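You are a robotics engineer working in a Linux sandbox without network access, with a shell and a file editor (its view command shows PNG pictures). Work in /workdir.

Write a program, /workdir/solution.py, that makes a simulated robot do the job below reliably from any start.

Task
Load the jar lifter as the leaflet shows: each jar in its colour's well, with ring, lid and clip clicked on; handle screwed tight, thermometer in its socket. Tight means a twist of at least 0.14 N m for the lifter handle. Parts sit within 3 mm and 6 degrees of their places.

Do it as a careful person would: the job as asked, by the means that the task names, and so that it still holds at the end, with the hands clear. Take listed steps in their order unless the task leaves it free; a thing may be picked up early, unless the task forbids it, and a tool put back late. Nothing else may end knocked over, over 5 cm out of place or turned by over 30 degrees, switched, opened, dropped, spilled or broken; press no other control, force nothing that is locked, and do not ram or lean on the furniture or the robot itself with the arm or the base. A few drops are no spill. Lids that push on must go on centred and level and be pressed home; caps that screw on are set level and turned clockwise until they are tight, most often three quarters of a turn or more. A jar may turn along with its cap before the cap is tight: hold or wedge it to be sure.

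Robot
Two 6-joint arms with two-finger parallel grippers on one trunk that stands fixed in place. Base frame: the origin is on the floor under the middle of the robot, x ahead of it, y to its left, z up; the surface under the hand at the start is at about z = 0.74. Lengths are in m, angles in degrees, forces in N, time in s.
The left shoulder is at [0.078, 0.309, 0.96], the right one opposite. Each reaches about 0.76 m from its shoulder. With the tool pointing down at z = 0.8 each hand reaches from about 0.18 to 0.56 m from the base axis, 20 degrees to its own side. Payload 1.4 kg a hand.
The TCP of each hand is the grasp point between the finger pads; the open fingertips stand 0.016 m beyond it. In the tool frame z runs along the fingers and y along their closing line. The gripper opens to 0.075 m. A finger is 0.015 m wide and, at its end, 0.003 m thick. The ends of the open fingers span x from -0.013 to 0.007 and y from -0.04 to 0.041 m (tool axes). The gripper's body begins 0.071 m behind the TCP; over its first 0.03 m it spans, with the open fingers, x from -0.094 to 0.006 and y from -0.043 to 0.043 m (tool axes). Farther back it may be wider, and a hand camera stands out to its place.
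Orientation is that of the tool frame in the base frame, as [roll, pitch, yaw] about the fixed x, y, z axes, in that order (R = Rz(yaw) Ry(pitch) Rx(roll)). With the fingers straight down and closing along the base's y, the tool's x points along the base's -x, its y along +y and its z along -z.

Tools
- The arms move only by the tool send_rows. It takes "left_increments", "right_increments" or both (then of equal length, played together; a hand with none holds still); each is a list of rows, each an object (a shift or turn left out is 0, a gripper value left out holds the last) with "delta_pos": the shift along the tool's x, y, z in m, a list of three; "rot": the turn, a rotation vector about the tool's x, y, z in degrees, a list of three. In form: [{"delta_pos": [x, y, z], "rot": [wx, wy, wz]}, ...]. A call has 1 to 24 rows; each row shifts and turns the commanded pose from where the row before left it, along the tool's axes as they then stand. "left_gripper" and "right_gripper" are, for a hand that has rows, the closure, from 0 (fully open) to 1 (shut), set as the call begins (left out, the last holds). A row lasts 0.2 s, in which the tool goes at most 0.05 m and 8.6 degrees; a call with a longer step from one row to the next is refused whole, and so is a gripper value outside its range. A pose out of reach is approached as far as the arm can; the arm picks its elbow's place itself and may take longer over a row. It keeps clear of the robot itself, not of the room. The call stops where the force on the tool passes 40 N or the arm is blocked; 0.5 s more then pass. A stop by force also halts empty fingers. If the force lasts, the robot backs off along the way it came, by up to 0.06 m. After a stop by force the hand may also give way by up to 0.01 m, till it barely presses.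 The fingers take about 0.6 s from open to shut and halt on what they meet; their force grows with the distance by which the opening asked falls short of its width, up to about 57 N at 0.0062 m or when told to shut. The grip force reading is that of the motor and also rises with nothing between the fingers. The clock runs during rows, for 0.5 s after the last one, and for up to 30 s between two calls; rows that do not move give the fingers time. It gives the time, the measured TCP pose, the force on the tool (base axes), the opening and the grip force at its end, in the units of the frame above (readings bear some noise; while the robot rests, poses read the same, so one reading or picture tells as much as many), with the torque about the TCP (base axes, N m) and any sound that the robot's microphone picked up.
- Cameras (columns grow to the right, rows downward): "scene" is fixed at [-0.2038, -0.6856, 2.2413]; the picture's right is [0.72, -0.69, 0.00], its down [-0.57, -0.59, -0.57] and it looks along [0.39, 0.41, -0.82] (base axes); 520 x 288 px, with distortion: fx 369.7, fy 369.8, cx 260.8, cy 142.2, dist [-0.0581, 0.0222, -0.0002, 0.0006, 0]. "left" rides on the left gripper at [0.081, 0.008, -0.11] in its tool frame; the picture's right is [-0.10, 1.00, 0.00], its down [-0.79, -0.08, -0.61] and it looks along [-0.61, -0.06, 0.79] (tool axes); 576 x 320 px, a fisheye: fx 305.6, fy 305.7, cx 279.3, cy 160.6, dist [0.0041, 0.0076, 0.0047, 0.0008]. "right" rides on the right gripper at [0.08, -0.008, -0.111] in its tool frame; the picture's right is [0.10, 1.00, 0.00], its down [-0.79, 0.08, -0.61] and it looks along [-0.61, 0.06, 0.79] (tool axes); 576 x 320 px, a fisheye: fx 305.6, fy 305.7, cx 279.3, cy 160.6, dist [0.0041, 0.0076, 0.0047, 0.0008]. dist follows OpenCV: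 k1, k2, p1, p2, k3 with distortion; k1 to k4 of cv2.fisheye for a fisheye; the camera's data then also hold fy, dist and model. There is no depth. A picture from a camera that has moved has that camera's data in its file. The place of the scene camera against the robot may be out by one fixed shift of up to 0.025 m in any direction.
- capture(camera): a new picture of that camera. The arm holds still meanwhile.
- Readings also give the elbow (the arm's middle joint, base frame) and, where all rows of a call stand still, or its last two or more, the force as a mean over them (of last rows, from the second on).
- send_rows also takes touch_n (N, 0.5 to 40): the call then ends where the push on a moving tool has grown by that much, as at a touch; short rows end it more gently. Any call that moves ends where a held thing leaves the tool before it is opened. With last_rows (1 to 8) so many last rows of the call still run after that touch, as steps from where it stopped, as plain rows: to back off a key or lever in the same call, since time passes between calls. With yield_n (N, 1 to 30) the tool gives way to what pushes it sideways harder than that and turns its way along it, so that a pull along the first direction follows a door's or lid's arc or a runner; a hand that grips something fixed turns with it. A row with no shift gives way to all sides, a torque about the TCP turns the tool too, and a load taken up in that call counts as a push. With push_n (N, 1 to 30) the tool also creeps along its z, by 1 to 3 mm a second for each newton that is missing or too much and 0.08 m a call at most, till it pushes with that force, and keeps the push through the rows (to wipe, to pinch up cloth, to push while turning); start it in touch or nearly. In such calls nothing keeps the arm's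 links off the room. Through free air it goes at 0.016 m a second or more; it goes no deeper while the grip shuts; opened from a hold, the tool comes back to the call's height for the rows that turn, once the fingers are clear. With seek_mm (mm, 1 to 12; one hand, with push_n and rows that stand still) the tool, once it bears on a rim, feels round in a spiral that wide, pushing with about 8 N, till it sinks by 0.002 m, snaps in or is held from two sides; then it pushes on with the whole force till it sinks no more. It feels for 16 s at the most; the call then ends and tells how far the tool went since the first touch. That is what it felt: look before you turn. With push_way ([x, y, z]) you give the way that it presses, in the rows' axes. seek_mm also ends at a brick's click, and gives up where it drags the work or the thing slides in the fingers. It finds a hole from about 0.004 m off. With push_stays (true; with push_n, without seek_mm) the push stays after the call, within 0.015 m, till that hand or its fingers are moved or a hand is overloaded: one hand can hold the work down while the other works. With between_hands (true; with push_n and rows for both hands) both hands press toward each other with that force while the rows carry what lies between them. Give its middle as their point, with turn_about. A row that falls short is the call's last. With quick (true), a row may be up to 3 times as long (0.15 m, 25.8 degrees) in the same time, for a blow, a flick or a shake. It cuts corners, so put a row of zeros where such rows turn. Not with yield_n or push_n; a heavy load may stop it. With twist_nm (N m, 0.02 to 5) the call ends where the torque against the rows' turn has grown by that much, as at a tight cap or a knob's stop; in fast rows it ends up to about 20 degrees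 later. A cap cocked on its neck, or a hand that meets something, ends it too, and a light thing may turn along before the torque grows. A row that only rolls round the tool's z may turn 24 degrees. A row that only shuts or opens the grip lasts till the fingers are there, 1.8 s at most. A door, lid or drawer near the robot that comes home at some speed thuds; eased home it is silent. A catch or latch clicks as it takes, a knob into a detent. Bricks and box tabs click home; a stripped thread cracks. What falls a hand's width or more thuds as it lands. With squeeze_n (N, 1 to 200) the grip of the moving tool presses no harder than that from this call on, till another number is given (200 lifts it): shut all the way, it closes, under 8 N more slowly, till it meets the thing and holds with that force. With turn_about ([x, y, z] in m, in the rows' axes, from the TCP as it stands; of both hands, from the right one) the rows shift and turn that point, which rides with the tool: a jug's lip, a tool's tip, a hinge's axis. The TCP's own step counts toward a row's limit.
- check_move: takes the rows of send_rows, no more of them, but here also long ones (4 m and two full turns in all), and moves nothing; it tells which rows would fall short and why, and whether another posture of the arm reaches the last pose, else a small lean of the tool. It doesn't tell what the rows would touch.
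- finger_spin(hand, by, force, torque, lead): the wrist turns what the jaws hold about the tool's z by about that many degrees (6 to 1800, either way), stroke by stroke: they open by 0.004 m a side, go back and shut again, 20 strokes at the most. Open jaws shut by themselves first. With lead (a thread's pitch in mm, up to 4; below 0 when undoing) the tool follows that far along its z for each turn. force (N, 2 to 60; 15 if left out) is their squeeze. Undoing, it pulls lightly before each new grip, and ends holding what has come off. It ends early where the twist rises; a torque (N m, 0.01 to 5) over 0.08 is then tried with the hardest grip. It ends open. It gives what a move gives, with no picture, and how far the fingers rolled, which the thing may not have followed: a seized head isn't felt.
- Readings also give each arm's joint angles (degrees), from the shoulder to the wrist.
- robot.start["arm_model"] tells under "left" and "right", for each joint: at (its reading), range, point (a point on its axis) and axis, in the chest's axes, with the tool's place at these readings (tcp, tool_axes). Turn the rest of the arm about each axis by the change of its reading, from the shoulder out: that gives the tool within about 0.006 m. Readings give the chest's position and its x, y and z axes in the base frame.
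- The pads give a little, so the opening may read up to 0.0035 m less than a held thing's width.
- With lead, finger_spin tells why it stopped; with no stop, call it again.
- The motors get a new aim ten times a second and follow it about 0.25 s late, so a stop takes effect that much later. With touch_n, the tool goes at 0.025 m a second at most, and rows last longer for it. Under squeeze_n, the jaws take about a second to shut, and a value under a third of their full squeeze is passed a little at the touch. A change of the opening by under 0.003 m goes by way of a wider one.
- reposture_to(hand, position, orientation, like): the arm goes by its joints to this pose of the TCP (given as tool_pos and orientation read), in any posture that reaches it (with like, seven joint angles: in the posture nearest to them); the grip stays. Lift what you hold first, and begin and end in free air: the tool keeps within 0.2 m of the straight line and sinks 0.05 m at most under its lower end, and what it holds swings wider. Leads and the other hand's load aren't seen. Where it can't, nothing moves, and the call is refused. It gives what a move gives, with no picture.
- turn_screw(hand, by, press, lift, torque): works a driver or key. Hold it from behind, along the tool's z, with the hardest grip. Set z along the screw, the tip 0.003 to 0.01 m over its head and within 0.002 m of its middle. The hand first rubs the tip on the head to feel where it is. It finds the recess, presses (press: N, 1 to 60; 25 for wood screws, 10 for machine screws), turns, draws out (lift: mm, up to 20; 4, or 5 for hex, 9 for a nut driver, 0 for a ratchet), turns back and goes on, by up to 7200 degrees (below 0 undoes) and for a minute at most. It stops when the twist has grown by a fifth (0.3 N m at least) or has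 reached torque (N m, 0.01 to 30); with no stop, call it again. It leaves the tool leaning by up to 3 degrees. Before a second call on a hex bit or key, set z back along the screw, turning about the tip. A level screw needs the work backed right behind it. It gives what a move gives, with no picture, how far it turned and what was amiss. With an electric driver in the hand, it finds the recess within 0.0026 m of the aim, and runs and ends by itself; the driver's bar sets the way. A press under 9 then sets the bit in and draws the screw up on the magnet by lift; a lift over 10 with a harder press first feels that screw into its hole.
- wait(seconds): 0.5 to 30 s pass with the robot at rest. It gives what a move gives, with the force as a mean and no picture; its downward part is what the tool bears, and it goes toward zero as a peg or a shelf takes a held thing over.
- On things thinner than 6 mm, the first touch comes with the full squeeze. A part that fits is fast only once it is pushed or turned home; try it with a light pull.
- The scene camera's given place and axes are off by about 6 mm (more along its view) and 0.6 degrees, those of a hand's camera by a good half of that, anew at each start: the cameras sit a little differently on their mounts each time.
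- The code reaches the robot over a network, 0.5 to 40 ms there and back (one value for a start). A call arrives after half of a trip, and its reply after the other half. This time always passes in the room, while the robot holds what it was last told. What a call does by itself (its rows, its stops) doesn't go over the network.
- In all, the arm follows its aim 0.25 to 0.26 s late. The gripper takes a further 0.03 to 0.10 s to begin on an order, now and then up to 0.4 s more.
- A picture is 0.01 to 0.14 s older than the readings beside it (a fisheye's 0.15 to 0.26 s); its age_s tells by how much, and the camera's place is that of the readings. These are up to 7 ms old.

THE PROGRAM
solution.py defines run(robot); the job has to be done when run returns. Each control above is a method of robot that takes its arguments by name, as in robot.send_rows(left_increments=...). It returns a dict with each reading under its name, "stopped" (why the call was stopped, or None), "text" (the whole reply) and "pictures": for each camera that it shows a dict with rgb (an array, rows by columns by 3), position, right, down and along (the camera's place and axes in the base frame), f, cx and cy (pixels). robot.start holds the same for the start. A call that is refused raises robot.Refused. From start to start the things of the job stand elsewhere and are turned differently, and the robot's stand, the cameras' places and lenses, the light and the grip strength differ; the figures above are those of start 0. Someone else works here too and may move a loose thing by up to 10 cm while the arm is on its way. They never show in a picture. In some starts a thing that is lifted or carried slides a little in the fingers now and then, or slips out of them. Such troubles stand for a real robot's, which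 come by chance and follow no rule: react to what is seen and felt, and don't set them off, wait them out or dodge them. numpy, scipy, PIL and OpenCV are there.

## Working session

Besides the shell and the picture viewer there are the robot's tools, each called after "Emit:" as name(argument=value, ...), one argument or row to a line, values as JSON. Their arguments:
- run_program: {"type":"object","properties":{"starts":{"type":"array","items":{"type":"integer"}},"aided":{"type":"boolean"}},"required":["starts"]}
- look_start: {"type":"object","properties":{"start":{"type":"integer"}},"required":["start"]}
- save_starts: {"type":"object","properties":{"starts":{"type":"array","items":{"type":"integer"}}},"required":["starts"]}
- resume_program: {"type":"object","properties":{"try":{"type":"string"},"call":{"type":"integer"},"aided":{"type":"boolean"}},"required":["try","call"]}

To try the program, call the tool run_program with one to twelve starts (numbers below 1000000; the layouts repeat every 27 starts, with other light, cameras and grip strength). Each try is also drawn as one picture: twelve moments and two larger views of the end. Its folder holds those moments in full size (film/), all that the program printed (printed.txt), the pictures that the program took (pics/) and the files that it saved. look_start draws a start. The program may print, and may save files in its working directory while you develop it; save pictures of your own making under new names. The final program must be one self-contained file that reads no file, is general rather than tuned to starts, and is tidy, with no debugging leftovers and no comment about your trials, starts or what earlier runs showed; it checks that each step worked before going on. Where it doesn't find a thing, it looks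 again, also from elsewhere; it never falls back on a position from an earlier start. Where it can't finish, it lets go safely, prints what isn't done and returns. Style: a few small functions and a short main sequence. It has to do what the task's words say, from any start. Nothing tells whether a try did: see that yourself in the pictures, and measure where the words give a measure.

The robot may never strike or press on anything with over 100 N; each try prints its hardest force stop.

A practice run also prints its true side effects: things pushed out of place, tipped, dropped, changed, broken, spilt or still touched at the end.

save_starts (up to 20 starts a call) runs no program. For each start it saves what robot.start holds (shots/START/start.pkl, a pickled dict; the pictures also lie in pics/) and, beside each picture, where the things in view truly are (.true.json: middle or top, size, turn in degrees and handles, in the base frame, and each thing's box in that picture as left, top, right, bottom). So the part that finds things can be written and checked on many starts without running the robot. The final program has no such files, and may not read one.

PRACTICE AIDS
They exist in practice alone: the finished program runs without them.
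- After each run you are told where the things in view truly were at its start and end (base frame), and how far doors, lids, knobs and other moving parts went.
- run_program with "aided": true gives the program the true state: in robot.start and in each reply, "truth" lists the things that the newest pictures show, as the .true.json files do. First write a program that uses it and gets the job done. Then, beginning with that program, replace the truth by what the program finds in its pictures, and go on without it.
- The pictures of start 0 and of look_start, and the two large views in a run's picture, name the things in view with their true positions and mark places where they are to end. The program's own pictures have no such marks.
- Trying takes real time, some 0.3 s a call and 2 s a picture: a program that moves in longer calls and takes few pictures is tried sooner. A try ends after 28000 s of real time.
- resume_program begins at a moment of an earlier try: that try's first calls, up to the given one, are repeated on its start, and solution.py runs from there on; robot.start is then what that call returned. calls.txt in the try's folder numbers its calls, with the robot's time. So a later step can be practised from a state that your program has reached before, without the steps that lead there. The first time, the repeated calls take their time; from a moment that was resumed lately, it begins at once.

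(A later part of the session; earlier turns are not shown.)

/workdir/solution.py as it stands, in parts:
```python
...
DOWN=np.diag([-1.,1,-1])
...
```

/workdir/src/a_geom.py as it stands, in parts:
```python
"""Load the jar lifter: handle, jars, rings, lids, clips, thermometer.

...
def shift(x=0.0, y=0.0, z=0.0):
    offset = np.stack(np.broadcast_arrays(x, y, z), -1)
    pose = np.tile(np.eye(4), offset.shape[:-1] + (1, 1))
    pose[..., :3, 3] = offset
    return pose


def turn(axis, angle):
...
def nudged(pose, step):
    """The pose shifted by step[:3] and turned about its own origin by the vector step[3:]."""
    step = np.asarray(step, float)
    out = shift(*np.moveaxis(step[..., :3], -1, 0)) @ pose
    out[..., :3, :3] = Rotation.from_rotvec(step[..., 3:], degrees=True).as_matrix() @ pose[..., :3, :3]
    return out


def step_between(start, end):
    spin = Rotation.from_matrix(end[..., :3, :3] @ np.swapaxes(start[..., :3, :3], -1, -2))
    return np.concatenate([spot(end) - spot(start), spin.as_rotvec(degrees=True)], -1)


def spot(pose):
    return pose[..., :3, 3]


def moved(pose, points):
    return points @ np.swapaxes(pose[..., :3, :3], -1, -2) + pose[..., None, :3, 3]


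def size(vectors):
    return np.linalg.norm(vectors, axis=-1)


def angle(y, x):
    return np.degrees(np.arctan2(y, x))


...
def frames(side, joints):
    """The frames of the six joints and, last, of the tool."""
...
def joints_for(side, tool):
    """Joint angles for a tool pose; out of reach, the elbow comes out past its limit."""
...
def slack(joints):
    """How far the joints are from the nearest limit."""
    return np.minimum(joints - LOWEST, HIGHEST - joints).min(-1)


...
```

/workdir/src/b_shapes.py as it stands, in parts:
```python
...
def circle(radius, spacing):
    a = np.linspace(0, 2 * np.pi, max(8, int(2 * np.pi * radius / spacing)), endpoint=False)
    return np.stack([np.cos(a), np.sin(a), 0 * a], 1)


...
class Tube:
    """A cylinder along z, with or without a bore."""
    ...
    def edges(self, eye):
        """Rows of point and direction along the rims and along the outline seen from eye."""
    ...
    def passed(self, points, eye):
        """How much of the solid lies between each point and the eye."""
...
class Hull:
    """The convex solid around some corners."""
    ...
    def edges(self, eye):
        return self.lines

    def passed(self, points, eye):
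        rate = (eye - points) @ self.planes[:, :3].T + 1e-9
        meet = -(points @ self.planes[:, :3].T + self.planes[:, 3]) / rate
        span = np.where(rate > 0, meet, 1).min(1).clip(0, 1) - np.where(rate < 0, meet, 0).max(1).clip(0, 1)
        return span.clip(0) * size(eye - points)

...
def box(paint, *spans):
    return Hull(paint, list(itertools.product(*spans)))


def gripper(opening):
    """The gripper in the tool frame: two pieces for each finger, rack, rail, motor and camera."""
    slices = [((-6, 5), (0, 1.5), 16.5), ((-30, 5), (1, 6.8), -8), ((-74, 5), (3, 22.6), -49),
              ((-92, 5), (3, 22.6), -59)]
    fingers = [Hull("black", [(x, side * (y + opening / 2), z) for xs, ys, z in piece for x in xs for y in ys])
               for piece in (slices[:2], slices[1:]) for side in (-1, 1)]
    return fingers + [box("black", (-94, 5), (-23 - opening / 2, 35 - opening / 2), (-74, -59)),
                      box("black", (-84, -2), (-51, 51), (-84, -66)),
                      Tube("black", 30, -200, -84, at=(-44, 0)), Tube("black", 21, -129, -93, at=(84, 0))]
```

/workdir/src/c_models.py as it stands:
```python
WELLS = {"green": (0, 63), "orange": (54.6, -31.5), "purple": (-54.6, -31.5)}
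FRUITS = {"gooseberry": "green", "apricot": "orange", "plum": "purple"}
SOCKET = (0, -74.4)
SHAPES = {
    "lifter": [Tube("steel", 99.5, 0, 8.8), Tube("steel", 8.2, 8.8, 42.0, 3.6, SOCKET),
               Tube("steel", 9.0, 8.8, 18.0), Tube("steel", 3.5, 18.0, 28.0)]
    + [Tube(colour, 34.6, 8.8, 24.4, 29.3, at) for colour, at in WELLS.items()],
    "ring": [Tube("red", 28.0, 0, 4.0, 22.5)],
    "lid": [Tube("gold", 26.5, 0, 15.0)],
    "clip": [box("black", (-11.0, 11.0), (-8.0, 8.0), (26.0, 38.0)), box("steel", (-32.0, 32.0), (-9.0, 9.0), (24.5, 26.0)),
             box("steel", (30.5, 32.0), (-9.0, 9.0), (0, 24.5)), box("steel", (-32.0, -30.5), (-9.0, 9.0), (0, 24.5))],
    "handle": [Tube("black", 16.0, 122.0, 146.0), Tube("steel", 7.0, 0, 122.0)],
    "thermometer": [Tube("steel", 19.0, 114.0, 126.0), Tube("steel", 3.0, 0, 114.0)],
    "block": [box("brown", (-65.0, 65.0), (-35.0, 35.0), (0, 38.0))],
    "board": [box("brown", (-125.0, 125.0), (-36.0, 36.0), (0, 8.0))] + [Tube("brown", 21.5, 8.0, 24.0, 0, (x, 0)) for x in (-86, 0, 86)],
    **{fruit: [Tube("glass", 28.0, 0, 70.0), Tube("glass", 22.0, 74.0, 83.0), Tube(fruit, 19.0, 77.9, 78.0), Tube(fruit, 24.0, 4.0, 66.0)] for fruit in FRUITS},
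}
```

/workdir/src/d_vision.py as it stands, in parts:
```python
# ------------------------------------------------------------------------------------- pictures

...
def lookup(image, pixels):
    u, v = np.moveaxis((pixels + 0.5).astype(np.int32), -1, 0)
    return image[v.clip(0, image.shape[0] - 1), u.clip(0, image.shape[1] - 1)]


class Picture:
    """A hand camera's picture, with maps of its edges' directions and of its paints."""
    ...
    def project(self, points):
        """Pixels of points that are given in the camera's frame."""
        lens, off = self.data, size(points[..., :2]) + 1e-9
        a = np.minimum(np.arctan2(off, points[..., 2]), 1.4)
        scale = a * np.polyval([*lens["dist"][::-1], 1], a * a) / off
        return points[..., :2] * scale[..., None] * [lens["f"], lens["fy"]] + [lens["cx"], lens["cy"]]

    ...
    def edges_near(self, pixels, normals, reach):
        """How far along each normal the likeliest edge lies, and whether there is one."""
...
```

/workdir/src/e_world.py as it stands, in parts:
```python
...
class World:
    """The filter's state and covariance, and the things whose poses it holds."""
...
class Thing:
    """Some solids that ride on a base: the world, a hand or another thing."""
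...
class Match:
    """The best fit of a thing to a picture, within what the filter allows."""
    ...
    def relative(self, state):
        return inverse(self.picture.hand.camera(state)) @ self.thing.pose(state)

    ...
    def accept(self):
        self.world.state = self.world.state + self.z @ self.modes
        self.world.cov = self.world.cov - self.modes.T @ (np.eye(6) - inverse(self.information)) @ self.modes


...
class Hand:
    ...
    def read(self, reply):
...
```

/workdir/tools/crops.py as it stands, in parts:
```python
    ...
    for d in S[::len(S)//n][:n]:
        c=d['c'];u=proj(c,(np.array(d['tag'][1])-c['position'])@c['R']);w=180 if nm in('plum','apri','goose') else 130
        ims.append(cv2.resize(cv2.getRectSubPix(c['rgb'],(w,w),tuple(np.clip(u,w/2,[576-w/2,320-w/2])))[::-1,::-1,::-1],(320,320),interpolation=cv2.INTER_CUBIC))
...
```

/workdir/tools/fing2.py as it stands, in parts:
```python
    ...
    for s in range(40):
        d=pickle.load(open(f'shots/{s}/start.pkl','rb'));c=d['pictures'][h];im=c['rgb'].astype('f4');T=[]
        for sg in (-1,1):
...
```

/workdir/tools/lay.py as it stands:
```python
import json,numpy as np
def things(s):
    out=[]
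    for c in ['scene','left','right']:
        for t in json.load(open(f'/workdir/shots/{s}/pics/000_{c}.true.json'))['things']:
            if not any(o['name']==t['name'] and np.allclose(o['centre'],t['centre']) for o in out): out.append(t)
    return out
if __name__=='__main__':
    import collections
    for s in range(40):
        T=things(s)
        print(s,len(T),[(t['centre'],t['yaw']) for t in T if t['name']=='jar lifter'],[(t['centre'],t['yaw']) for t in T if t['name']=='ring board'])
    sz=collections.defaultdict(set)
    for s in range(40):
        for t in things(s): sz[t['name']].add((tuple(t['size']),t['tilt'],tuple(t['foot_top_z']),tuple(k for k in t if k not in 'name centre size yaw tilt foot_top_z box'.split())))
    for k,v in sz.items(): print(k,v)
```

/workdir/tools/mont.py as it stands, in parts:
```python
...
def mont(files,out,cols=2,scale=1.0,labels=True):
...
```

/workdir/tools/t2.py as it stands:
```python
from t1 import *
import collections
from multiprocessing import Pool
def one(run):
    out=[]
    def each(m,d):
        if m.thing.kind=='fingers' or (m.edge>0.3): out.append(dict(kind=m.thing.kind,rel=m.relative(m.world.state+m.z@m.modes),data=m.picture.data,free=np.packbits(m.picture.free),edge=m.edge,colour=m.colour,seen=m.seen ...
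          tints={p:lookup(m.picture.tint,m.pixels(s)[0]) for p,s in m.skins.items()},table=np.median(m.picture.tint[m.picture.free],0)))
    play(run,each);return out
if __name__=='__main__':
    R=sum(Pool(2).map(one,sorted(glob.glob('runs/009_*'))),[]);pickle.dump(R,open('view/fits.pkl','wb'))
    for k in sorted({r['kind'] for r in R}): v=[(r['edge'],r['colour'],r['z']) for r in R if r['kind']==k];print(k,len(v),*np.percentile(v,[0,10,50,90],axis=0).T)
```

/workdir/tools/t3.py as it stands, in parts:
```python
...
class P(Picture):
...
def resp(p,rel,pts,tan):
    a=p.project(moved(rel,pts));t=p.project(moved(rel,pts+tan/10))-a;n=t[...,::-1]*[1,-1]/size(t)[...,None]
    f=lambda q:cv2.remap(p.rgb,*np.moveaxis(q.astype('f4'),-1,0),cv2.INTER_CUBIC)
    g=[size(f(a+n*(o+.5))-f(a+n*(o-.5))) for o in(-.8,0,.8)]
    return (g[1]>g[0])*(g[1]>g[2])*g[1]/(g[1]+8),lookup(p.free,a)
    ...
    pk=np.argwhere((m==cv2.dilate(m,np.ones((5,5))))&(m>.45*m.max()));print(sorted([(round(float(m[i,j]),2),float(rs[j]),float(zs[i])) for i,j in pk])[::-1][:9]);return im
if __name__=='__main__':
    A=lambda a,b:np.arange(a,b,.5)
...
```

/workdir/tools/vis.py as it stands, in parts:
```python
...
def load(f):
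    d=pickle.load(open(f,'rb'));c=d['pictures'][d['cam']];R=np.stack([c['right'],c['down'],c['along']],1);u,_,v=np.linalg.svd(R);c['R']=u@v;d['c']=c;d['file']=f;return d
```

View /workdir/view/a.png

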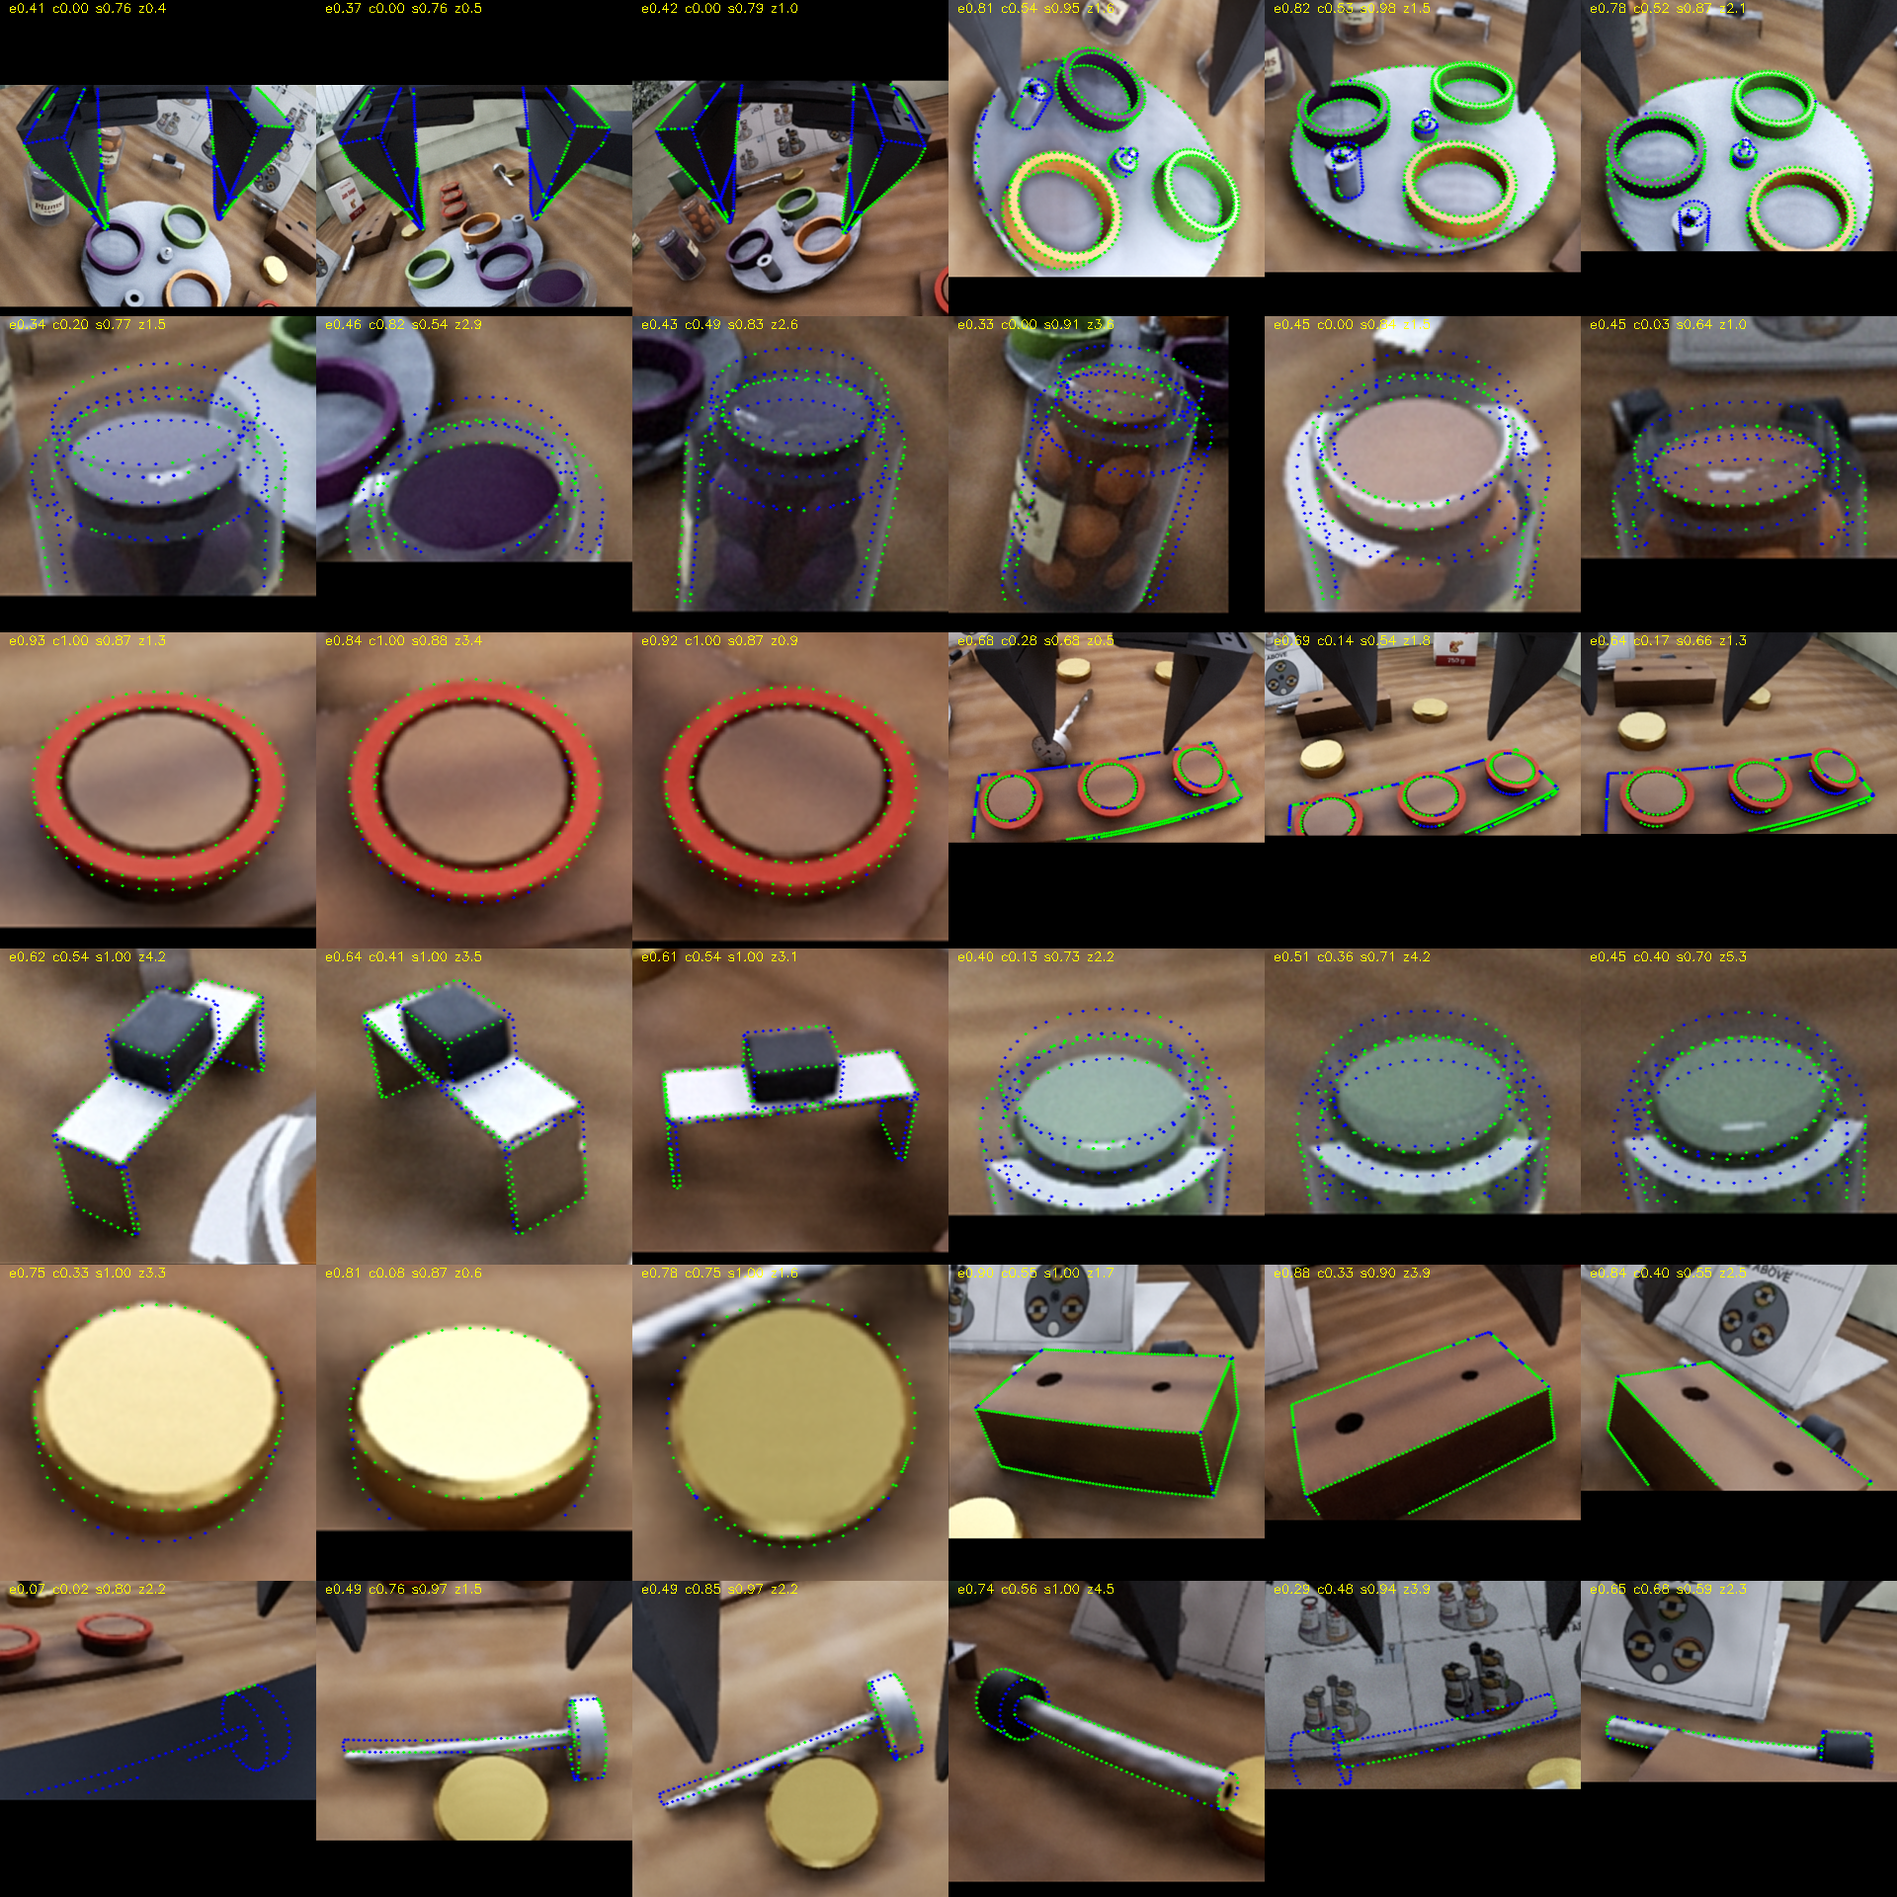

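```bash
cd /workdir && python3 - <<'EOF'
import re
s=open('src/c_models.py').read()
s=s.replace('[Tube("gold", 26.5, 0, 15.0)]','[Tube("gold", 24.0, 0, 15.0), Tube("gold", 26.5, 0, 12.5)]')
s=s.replace('[Tube("glass", 28.0, 0, 70.0), Tube("glass", 22.0, 74.0, 83.0), Tube(fruit, 19.0, 77.9, 78.0), Tube(fruit, 24.0, 4.0, 66.0)]','[Tube("glass", 28.0, 0, 70.0), Tube("glass", 21.5, 70.0, 82.0), Tube(fruit, 18.5, 82.0, 82.6)]')
open('src/c_models.py','w').write(s)
EOF
sed -i 's/far=260/far=320/; s/<280\]/<320]/' tools/t3.py; python3 tools/t2.py | egrep "apri|goose|plum|lid" && python3 tools/t3.py
```

```text
apricot 25 [0.38 0.46 0.54 0.69] [0.   0.   0.   0.03] [0.82 1.49 2.96 4.22]
gooseberry 22 [0.33 0.41 0.49 0.59] [0.04 0.08 0.59 0.91] [1.3  1.98 3.59 5.18]
lid 52 [0.63 0.82 0.87 0.91] [0.   0.01 0.76 0.88] [0.18 1.12 2.34 3.78]
plum 46 [0.35 0.46 0.55 0.66] [0.   0.12 0.5  0.86] [0.9  2.12 3.25 4.28]
[(0.26, 18.5, 82.5), (0.21, 18.5, 72.5), (0.19, 22.0, 70.5), (0.18, 28.0, 70.5), (0.18, 20.5, 81.5), (0.17, 28.5, 4.0), (0.17, 28.0, 1.5), (0.17, 27.5, -1.0), (0.16, 22.0, 75.5)]
[(0.66, 24.0, 15.0), (0.42, 26.5, 12.5)]
[(0.49, 2.0, 32.0), (0.45, 9.0, 9.5), (0.33, 8.0, 22.0), (0.32, 3.0, 23.0), (0.3, 4.0, 29.5), (0.27, 9.5, 21.5)]
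[(0.77, 22.5, 4.0), (0.64, 28.0, 4.0), (0.51, 20.0, 4.0)]
[(120.95, -0.5, -80.0), (113.14, -0.5, -76.0), (107.71, 1.5, -74.5), (105.66, -2.0, -77.0), (105.18, 0.0, -74.5), (103.35, -2.0, -81.0), (100.9, 2.5, -79.5), (98.69, 5.0, -78.5), (93.99, -3.5, -80.0)]
[(0.3, 3.5, 38.5), (0.26, 9.5, 38.0), (0.26, 9.0, 40.5), (0.25, 4.0, 40.5), (0.22, 8.5, 7.5), (0.21, 9.0, 10.5), (0.21, 8.5, 9.0), (0.18, 7.0, 35.0), (0.18, 2.5, 43.5)]
```

View /workdir/view/a.png

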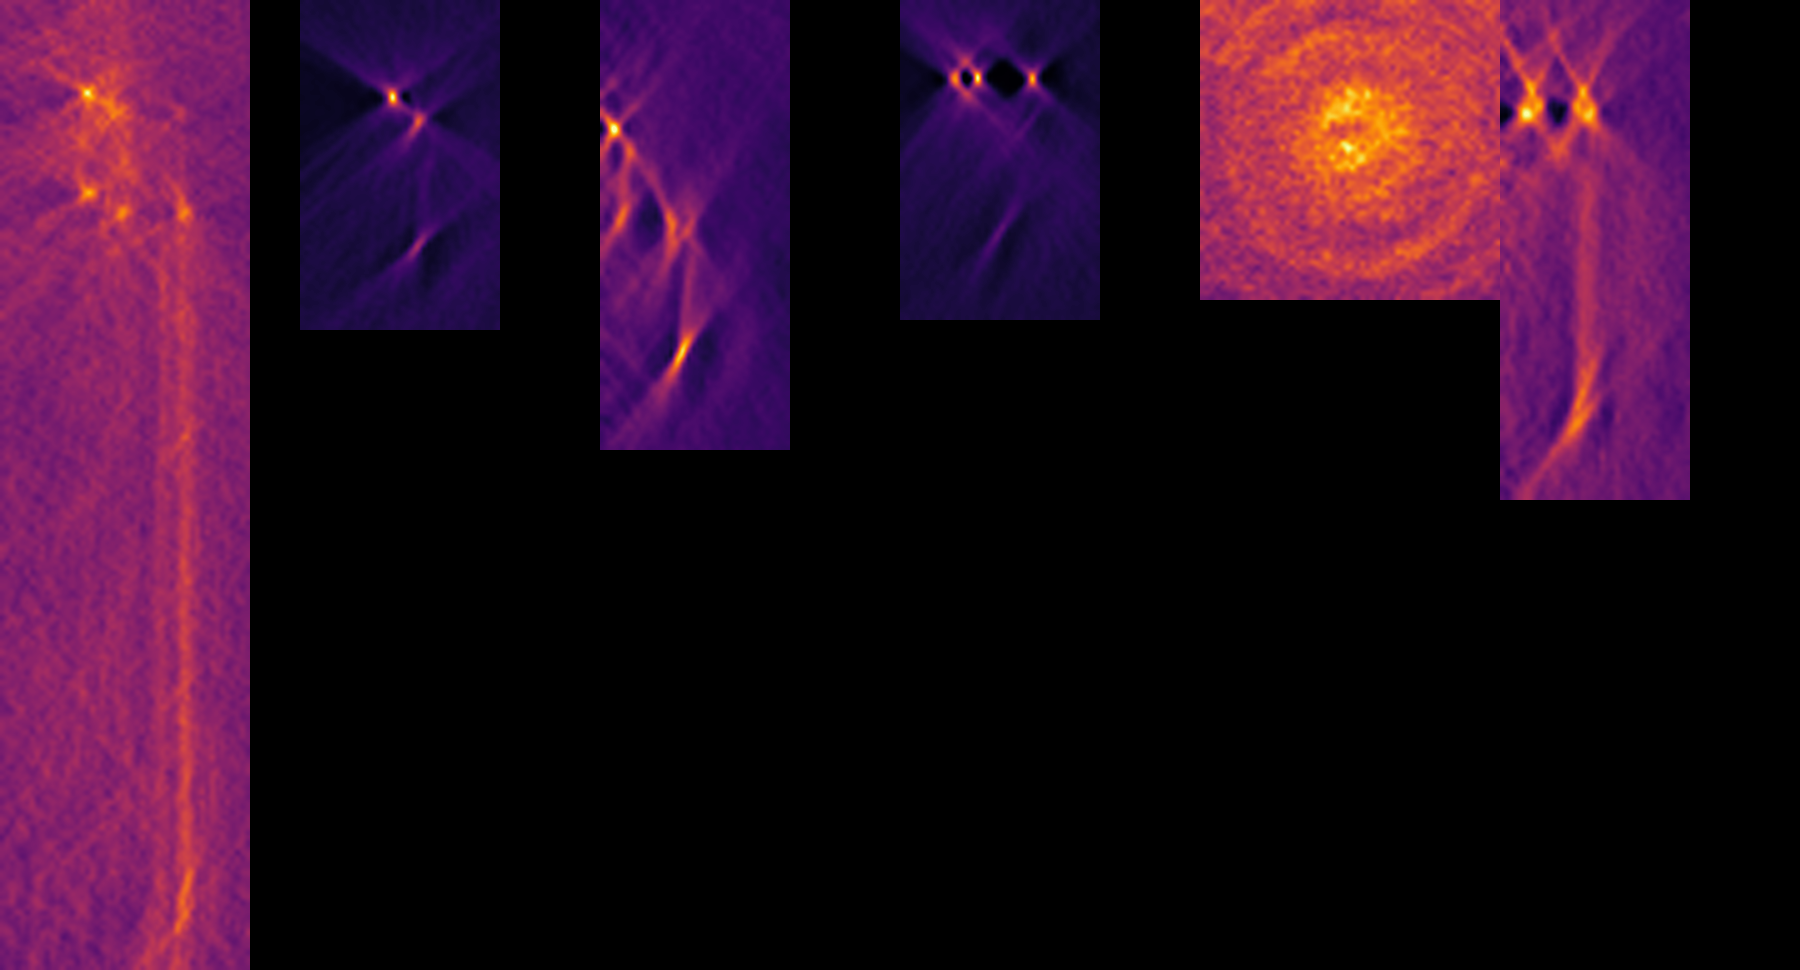

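```bash
cd /workdir && cat > tools/t4.py <<'EOF'
from t3 import *
A=lambda a,b:np.arange(a,b,.5)
a=circle(10,3);xs,ys,zs=A(-8,8),A(-88,-68),np.arange(36,46.)
G=np.stack(np.meshgrid(xs,ys,zs),-1).reshape(-1,1,3);ims=[]
for run in sorted({r['run'] for r in R}):
    acc=0;S=sorted([r for r in R if r['kind']=='lifter' and r['run']==run and r['seen']>.7],key=lambda r:size(spot(r['rel'])))[:10]
    for r in S:
        for rr in (9,3.8): v,ok=resp(P(r),r['rel'],G+a*rr,np.cross([0,0,1],a));acc=acc+(v*ok).sum(1)
    print(run,G[np.argsort(-acc)[:3],0].tolist())
    for pt in ([0,-79,25],[0,0,20]):
        r=S[1];u=P(r).project(moved(r['rel'],np.array([pt])))[0];ims.append(cv2.resize(cv2.getRectSubPix(r['data']['rgb'],(50,50),tuple(u))[::-1,::-1,::-1],(200,200),interpolation=cv2.INTER_CUBIC))
mont(ims,'view/b.png',6)
EOF
python3 tools/t4.py
```

```text
runs/009_start1 [[0.0, -80.5, 41.0], [0.0, -81.0, 42.0], [0.0, -79.0, 39.0]]
runs/009_start11 [[0.0, -79.5, 40.0], [0.0, -79.0, 39.0], [0.0, -79.5, 39.0]]
runs/009_start15 [[0.5, -79.5, 39.0], [0.5, -79.5, 40.0], [0.5, -79.0, 39.0]]
runs/009_start24 [[0.0, -79.0, 39.0], [0.0, -80.0, 38.0], [0.0, -78.5, 39.0]]
runs/009_start6 [[1.0, -79.5, 40.0], [0.5, -79.5, 39.0], [-0.5, -79.0, 38.0]]
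runs/009_start8 [[0.5, -79.5, 40.0], [0.5, -79.0, 39.0], [0.5, -79.5, 39.0]]
```

View /workdir/view/b.png

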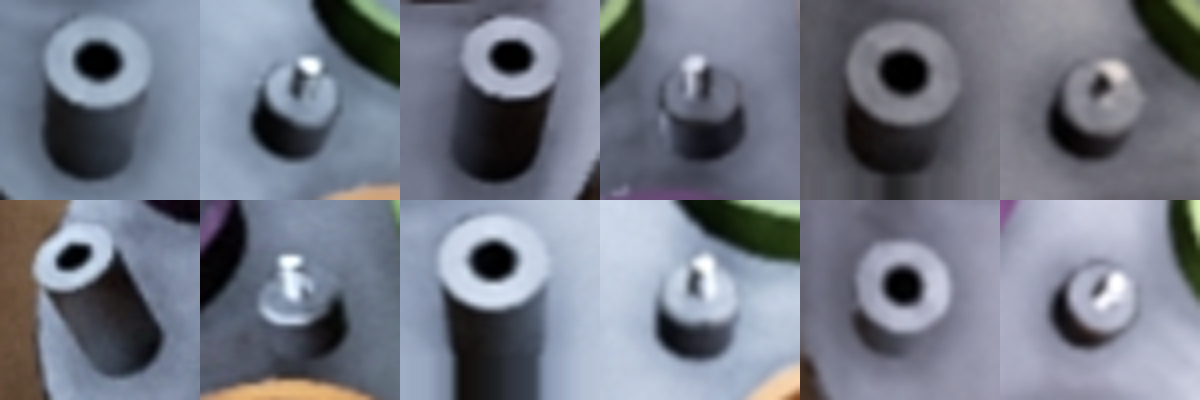

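```bash
cd /workdir && cat > tools/dims.py <<'EOF'
from t3 import *
from scipy.spatial import cKDTree
def fitdims(views,build,dims,its=6,posesig=(1.5,0.7),quiet=False,reach=2.5):
    K=list(dims);g=np.array(list(dims.values()),float);views=[dict(r,p=P(r),x=np.zeros(6)) for r in views]
    for it in range(its):
        H=np.eye(len(g))*0.5;b=np.zeros(len(g));S=build(**dict(zip(K,g)));Sd=[build(**dict(zip(K,g+e*1e-3))) for e in np.eye(len(g))];res=[]
        for r in views:
            p=r['p'];rel=nudged(r['rel'],r['x']);eye=spot(inverse(rel));L=np.vstack([s.edges(eye) for s in S])
            L=L[(sum(s.passed(L[:,:3],eye) for s in S if s.paint!='glass')<.5)&(lookup(p.free,p.project(moved(rel,L[:,:3])))|(r['kind']=='fingers'))]
            if len(L)<20: continue
            u=p.project(moved(rel,L[:,:3]));t=p.project(moved(rel,L[:,:3]+L[:,3:]/10))-u;n=t[:,::-1]*[1,-1]/size(t)[:,None];off,ok=p.edges_near(u,n,reach)
            J=[((p.project(moved(nudged(r['rel'],r['x']+e*1e-3),L[:,:3]))-u)*n).sum(1)*1e3 for e in np.eye(6)]
            for s2 in Sd:
                L2=np.vstack([s.edges(eye) for s in s2]);d,i=cKDTree(np.c_[L2[:,:3],abs(L2[:,3:])]).query(np.c_[L[:,:3],abs(L[:,3:])]);J.append(((p.project(moved(rel,L2[i,:3]))-u)*n).sum(1)*1e3*(d<0.01))
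            J=np.array(J);w=ok/(1+(off/.6)**2);M=(J*w)@J.T;v=J@(w*off);pr=1/np.repeat(posesig,3)**2;M[:6,:6]+=np.diag(pr);v[:6]-=pr*r['x']
            Mi=inverse(M[:6,:6]);H+=M[6:,6:]-M[6:,:6]@Mi@M[:6,6:];b+=v[6:]-M[6:,:6]@Mi@v[:6];r['u']=(Mi@v[:6],Mi@M[:6,6:]);res.append(np.mean(w))
        d=np.linalg.solve(H,b)*1.3;g+=d
        for r in views:
            if 'u' in r: r['x']=r['x']+r['u'][0]-r['u'][1]@d
    print(len(views),round(np.mean(res),3),{k:round(float(v),2) for k,v in zip(K,g)},'mean pose',np.mean([r['x'] for r in views],0));return views
sel=lambda k,n=30:sorted([r for r in R if r['kind'] in k and r['seen']>.75 and r['edge']>.45],key=lambda r:size(spot(r['rel'])))[:n]
if __name__=='__main__':
    fitdims(sel(['clip']),lambda a,b,t,u,l,w,i,top:[box('black',(-a,a),(-b,b),(t,top)),box('steel',(-l,l),(-w,w),(u,t)),box('steel',(i,l),(-w,w),(0,u)),box('steel',(-l,-i),(-w,w),(0,u))],dict(a=10.2,b=7.6,t=26,u=24.5,l=32,w=9.1,i=30.5,top=37.5),10)
    fitdims(sel(['handle']),lambda R,k,r,top,bot:[Tube('black',R,k,top),Tube('steel',r,bot,k,3.3)],dict(R=16,k=123,r=7,top=145,bot=0),10)
    fitdims(sel(['thermometer']),lambda R,k,r,top,bot:[Tube('black',R,k,top),Tube('steel',r,bot,k)],dict(R=19,k=113,r=3,top=125,bot=0),10)
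    fitdims(sel(['lifter']),lambda t,top,ro,ri,d,sy,sr,sh,sb,br,bh:[Tube('s',100,0,t),Tube('s',sr,t,sh,sb,(0,-sy)),Tube('s',br,t,bh),Tube('s',2.7,bh,31.5)]+[Tube('s',ro,t,top,ri,np.array(a)*d/63) for a in WELLS.values()],dict(t=8.8,top=24.4,ro=34.6,ri=29.3,d=63,sy=79,sr=9,sh=39,sb=3.8,br=8.8,bh=21.5),8)
    fitdims(sel(['ring']),lambda a,b:[Tube('s',a,0,4,b)],dict(a=28,b=22.5),4)
    fitdims(sel(['lid']),lambda a,b,h:[Tube('s',a,0,15),Tube('s',b,0,h)],dict(a=24,b=26.5,h=12.5),4)
    fitdims(sel(FRUITS),lambda R,sh,n,nh,s,sl:[Tube('glass',R,0,sh),Tube('glass',n,sh,nh),Tube('s',s,sl,82.5)],dict(R=28,sh=70.5,n=21.7,nh=81,s=18.5,sl=72.5),6)
EOF
python3 tools/dims.py
```

```text
30 0.658 {'a': 10.24, 'b': 7.43, 't': 26.42, 'u': 26.39, 'l': 31.5, 'w': 9.02, 'i': 31.53, 'top': 37.68} mean pose [ 0.41 -0.7  -0.26  0.21  0.02  0.08]
13 0.613 {'R': 15.78, 'k': 124.04, 'r': 6.66, 'top': 144.69, 'bot': 0.56} mean pose [ 0.13 -0.21  0.07 -0.01 -0.13  0.25]
16 0.611 {'R': 18.79, 'k': 113.55, 'r': 3.0, 'top': 125.99, 'bot': 1.54} mean pose [ 0.18  0.15  0.2  -0.04 -0.26  0.18]
30 0.798 {'t': 8.34, 'top': 24.02, 'ro': 34.72, 'ri': 29.45, 'd': 63.21, 'sy': 79.52, 'sr': 9.11, 'sh': 38.4, 'sb': 4.0, 'br': 8.51, 'bh': 21.42} mean pose [0.   0.04 0.56 0.28 0.06 0.02]
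30 0.763 {'a': 27.92, 'b': 22.48} mean pose [-0.1  -0.04  0.1  -0.11 -0.05 -0.09]
30 0.773 {'a': 24.03, 'b': 26.25, 'h': 12.08} mean pose [-0.1  -0.01 -0.15  0.18 -0.05 -0.09]
30 0.571 {'R': 27.95, 'sh': 70.81, 'n': 21.5, 'nh': 80.83, 's': 18.69, 'sl': 73.03} mean pose [ 0.2   0.    0.06 -0.29  0.02  0.02]
```

```bash
cd /workdir && cat > tools/dims2.py <<'EOF'
from dims import *
V=[];M=[]
items=[(pickle.load(open(f'shots/{s}/start.pkl','rb')),h) for s in range(40) for h in SHOULDER]
for d,s in items:
    w=World();h=Hand(w,s);h.read(d);pic=Picture(d['pictures'][s],h);F=Thing(w,'fingers',gripper(75)[:4]);F.put(h,np.eye(4),[.01]*6);m=Match(pic,F);m.accept();M.append(np.r_[w.state[h.mount],m.edge])
    c=d['pictures'][s];C=shift(*np.array(c['position'])*1000-[0,0,TABLE]);C[:3,:3]=np.stack([c['right'],c['down'],c['along']],1);M[-1]=np.r_[M[-1],step_between(h.lens,inverse(frames(s,h.joints)[6])@C)]
    V.append(dict(kind='fingers',rel=m.relative(w.state),data=pic.data,free=np.packbits(pic.free)))
M=np.array(M);print(M[::2].mean(0),M[1::2].mean(0),M.std(0),abs(M).max(0),sep='\n')
def build(y0,z0,y1,z1,y2,z2,b0,b1,b2):
    sl=[((b0,5),(0,y0),z0),((b1,5),(1,y1),z1),((b2,5),(3,y2),z2),((-92,5),(3,y2),-59)]
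    H=[Hull("black", [(x, side * (y + 37.5), z) for xs, ys, z in piece for x in xs for y in ys]) for piece in (sl[:2], sl[1:3]) for side in (-1, 1)]
    return H
fitdims(V[::2][:20]+V[1::2][:20],build,dict(y0=1.5,z0=16.5,y1=6.8,z1=-8,y2=22.6,z2=-49,b0=-9,b1=-32,b2=-74),8)
EOF
python3 tools/dims2.py; python3 tools/lay.py | tail -12 | cut -c1-330
```

```text
[-3.02  0.38  3.8  -0.07  0.22  0.04  0.43  0.03  0.02 -0.34  0.    0.    0.01]
[-2.25 -0.08  3.09  0.    0.21 -0.15  0.42 -0.01  0.08  0.32 -0.    0.01  0.02]
[3.12 1.73 3.44 0.17 0.11 0.15 0.03 0.49 0.35 0.5  0.05 0.05 0.06]
[ 8.99  5.29 10.53  0.4   0.44  0.4   0.5   2.39  0.81  3.08  0.11  0.17  0.14]
40 0.407 {'y0': 3.09, 'z0': 19.49, 'y1': 6.93, 'z1': -5.89, 'y2': 23.21, 'z2': -49.0, 'b0': -6.91, 'b1': -30.76, 'b2': -68.47} mean pose [-0.01  0.87  0.66 -0.83 -0.23  0.04]
38 16 [([0.463, -0.008, 0.761], -90.0)] [([0.337, -0.263, 0.752], -80.0)]
39 16 [([0.447, -0.091, 0.761], -94.0)] [([0.459, -0.352, 0.752], -98.0)]
jar lifter {((0.2, 0.2, 0.042), 0, (0.74, 0.782), ())}
bottled plum jar {((0.056, 0.056, 0.083), 0, (0.74, 0.823), ())}
rubber ring {((0.056, 0.056, 0.004), 0, (0.76, 0.764), ())}
bottling lid {((0.053, 0.053, 0.015), 0, (0.74, 0.755), ())}
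bottled apricot jar {((0.056, 0.056, 0.083), 0, (0.74, 0.823), ())}
bottled gooseberry jar {((0.056, 0.056, 0.083), 0, (0.74, 0.823), ())}
bottling thermometer {((0.038, 0.038, 0.126), 95, (0.737, 0.792), ()), ((0.038, 0.038, 0.126), 82, (0.721, 0.782), ()), ((0.038, 0.038, 0.126), 82, (0.717, 0.787), ()), ((0.038, 0.038, 0.126), 82, (0.725, 0.779), ()), ((0.038, 0.038, 0.126), 104, (0.736, 0.811), ()), ((0.038, 0.038, 0.126), 82, (0.723, 0.781), ()), ((0.038, 0.03
spring clip {((0.064, 0.018, 0.038), 0, (0.74, 0.778), ())}
lifter handle {((0.032, 0.032, 0.146), 86, (0.724, 0.78), ()), ((0.032, 0.032, 0.146), 86, (0.725, 0.78), ()), ((0.032, 0.032, 0.146), 93, (0.737, 0.781), ()), ((0.032, 0.032, 0.146), 90, (0.739, 0.772), ()), ((0.032, 0.032, 0.146), 86, (0.726, 0.779), ()), ((0.032, 0.032, 0.146), 86, (0.728, 0.776), ()), ((0.032, 0.032, 0.146),
ring board {((0.25, 0.072, 0.024), 0, (0.74, 0.764), ())}
```

```bash
cd /workdir && python3 - <<'EOF'
s=open('src/c_models.py').read()
s='''WELLS = {"green": (0, 63), "orange": (54.6, -31.5), "purple": (-54.6, -31.5)}
FRUITS = {"gooseberry": "green", "apricot": "orange", "plum": "purple"}
SOCKET = (0, -79.4)
SHAPES = {
    "lifter": [Tube("steel", 99.7, 0, 8), Tube("steel", 9, 8, 38, 4, SOCKET), Tube("steel", 8.6, 8, 21.5),
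               Tube("steel", 2.7, 21.5, 31.5), *(Tube(paint, 34.6, 8, 24, 29.4, at) for paint, at in WELLS.items())],
    "ring": [Tube("red", 28, 0, 4, 22.5)],
    "lid": [Tube("gold", 24, 0, 15), Tube("gold", 26.3, 0, 12.2)],
    "clip": [box("black", (-10.2, 10.2), (-7.5, 7.5), (26.4, 37.7)), box("steel", (-31.6, 31.6), (-9, 9), (26, 26.4)),
             box("steel", (31.2, 31.6), (-9, 9), (0, 26)), box("steel", (-31.6, -31.2), (-9, 9), (0, 26))],
    "handle": [Tube("black", 15.8, 124, 145), Tube("steel", 6.8, 0, 124, 3.3)],
    "thermometer": [Tube("steel", 18.9, 113.5, 126), Tube("steel", 3, 1, 113.5)],
    "block": [box("brown", (-65, 65), (-35, 35), (0, 38))],
    "board": [box("brown", (-125, 125), (-36, 36), (0, 8)), *(Tube("brown", 20.5, 8, 24, 0, (x, 0)) for x in (-86, 0, 86))],
    **{fruit: [Tube("glass", 28, 0, 70.6), Tube("glass", 21.5, 70.6, 81), Tube(fruit, 18.6, 73, 82.5)] for fruit in FRUITS},
}


'''
open('src/c_models.py','w').write(s)
s=open('src/b_shapes.py').read()
s=s.replace('''[((-6, 5), (0, 1.5), 16.5), ((-30, 5), (1, 6.8), -8), ((-74, 5), (3, 22.6), -49),
              ((-92, 5), (3, 22.6), -59)]''','''[((-7, 6), (0, 2), 16), ((-29, 6), (1, 6.9), -8), ((-68, 6), (3, 23), -50),
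              ((-92, 6), (3, 23), -59)]''').replace('(-94, 5)','(-94, 6)')
open('src/b_shapes.py','w').write(s)
EOF
cat > exp/e7.py <<'EOF'
import pickle
np.set_printoptions(precision=2,suppress=True,linewidth=200)
HY=np.array([.25,.9,.45,.55,.5,.35])
def send(robot,h,path,**kw):
    P=frames(h.side,np.vstack([h.aim,path]))[6];st=step_between(np.eye(4),inverse(P[:-1])@P[1:])
    rows=[{'delta_pos':(s[:3]/1000).tolist(),'rot':s[3:].tolist()} for s in st]
    for i in range(0,len(rows),24):
        r=robot.send_rows(**{h.side+'_increments':rows[i:i+24]},**kw)
        if r['stopped']: break
    h.read(r);h.aim=h.joints if r['stopped'] else path[-1];h.last=r
    if r['stopped']: print(r['stopped'])
def line(h,q):
    for n in range(1,99):
        path=np.linspace(h.aim,q,n+1);P=frames(h.side,path)[6];st=step_between(P[:-1],P[1:])
        if size(st[:,:3]).max()<48 and size(st[:,3:]).max()<8.4: return path[1:]
def dither(q,n,a0,a1,hold=1): return np.vstack([np.repeat(q+(np.linspace(a0,a1,n)*(-1)**np.arange(n))[:,None]*HY,hold,0),q])
def run(robot):
    w=World();H={s:Hand(w,s) for s in SHOULDER};rng=np.random.default_rng(1);out=[];log=[]
    L=np.array([t for t in robot.start['truth'] if t['name']=='jar lifter'][0]['centre'])*1000-[0,0,TABLE]
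    for h in H.values():
        h.read(robot.start);h.aim=h.joints;s=np.sign(SHOULDER[h.side][1]);h.park=joints_for(h.side,shift(200,500*s,260)@turn('z',55*s)@DOWN);send(robot,h,line(h,h.park))
    for h in H.values():
        az=angle(*(L-SHOULDER[h.side])[1::-1]);n=0
        while n<30:
            if n%2: q=h.aim+rng.normal(size=6)*2
            else:
                T=turn('z',az)@turn('x',rng.uniform(-30,30))@turn('y',rng.uniform(-40,20))@DOWN@turn('z',rng.uniform(-100,100))
                C=T@turn('y',rng.uniform(10,18))@h.lens;T=shift(*(L-C[:3,2]*rng.uniform(220,330)-spot(T@h.lens)))@T;q=joints_for(h.side,T)
            if slack(q)<2 or spot(frames(h.side,q)[6])[2]<135: continue
            send(robot,h,np.vstack([line(h,q),q,q]),**{h.side+'_gripper':[0,1,.5][n//2%3]});
            if n%2==0: send(robot,h,[q,q])
            o=robot.capture(camera=h.side);out.append(dict(pictures=o['pictures'],truth=robot.start['truth'],last=h.last,cam=h.side,aim=h.aim,tag='lifter'));n+=1
        q0=joints_for(h.side,shift(L[0],L[1],130)@turn('z',az)@turn('y',-30)@DOWN);send(robot,h,line(h,q0))
        for k in range(50):
            q=q0+rng.normal(size=6)*0.5;m=k%5;a=q+np.sign(q-h.joints)*HY;before=h.joints
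            send(robot,h,[np.vstack([np.linspace(h.aim,a,4)[1:],a]),dither(q,8,2,.8),dither(q,12,3,.8),dither(q,6,1.6,.8,2),dither(q,11,1.8,.8,2)][m]);log.append((h.side,m,q,before,h.joints))
        send(robot,h,line(h,joints_for(h.side,shift(300,SHOULDER[h.side][1],250)@DOWN)));send(robot,h,line(h,h.park))
    pickle.dump((out,log),open('data.pkl','wb'))
EOF
cat src/[a-e]_*.py exp/e7.py > solution.py
```

```text
(no output)
```

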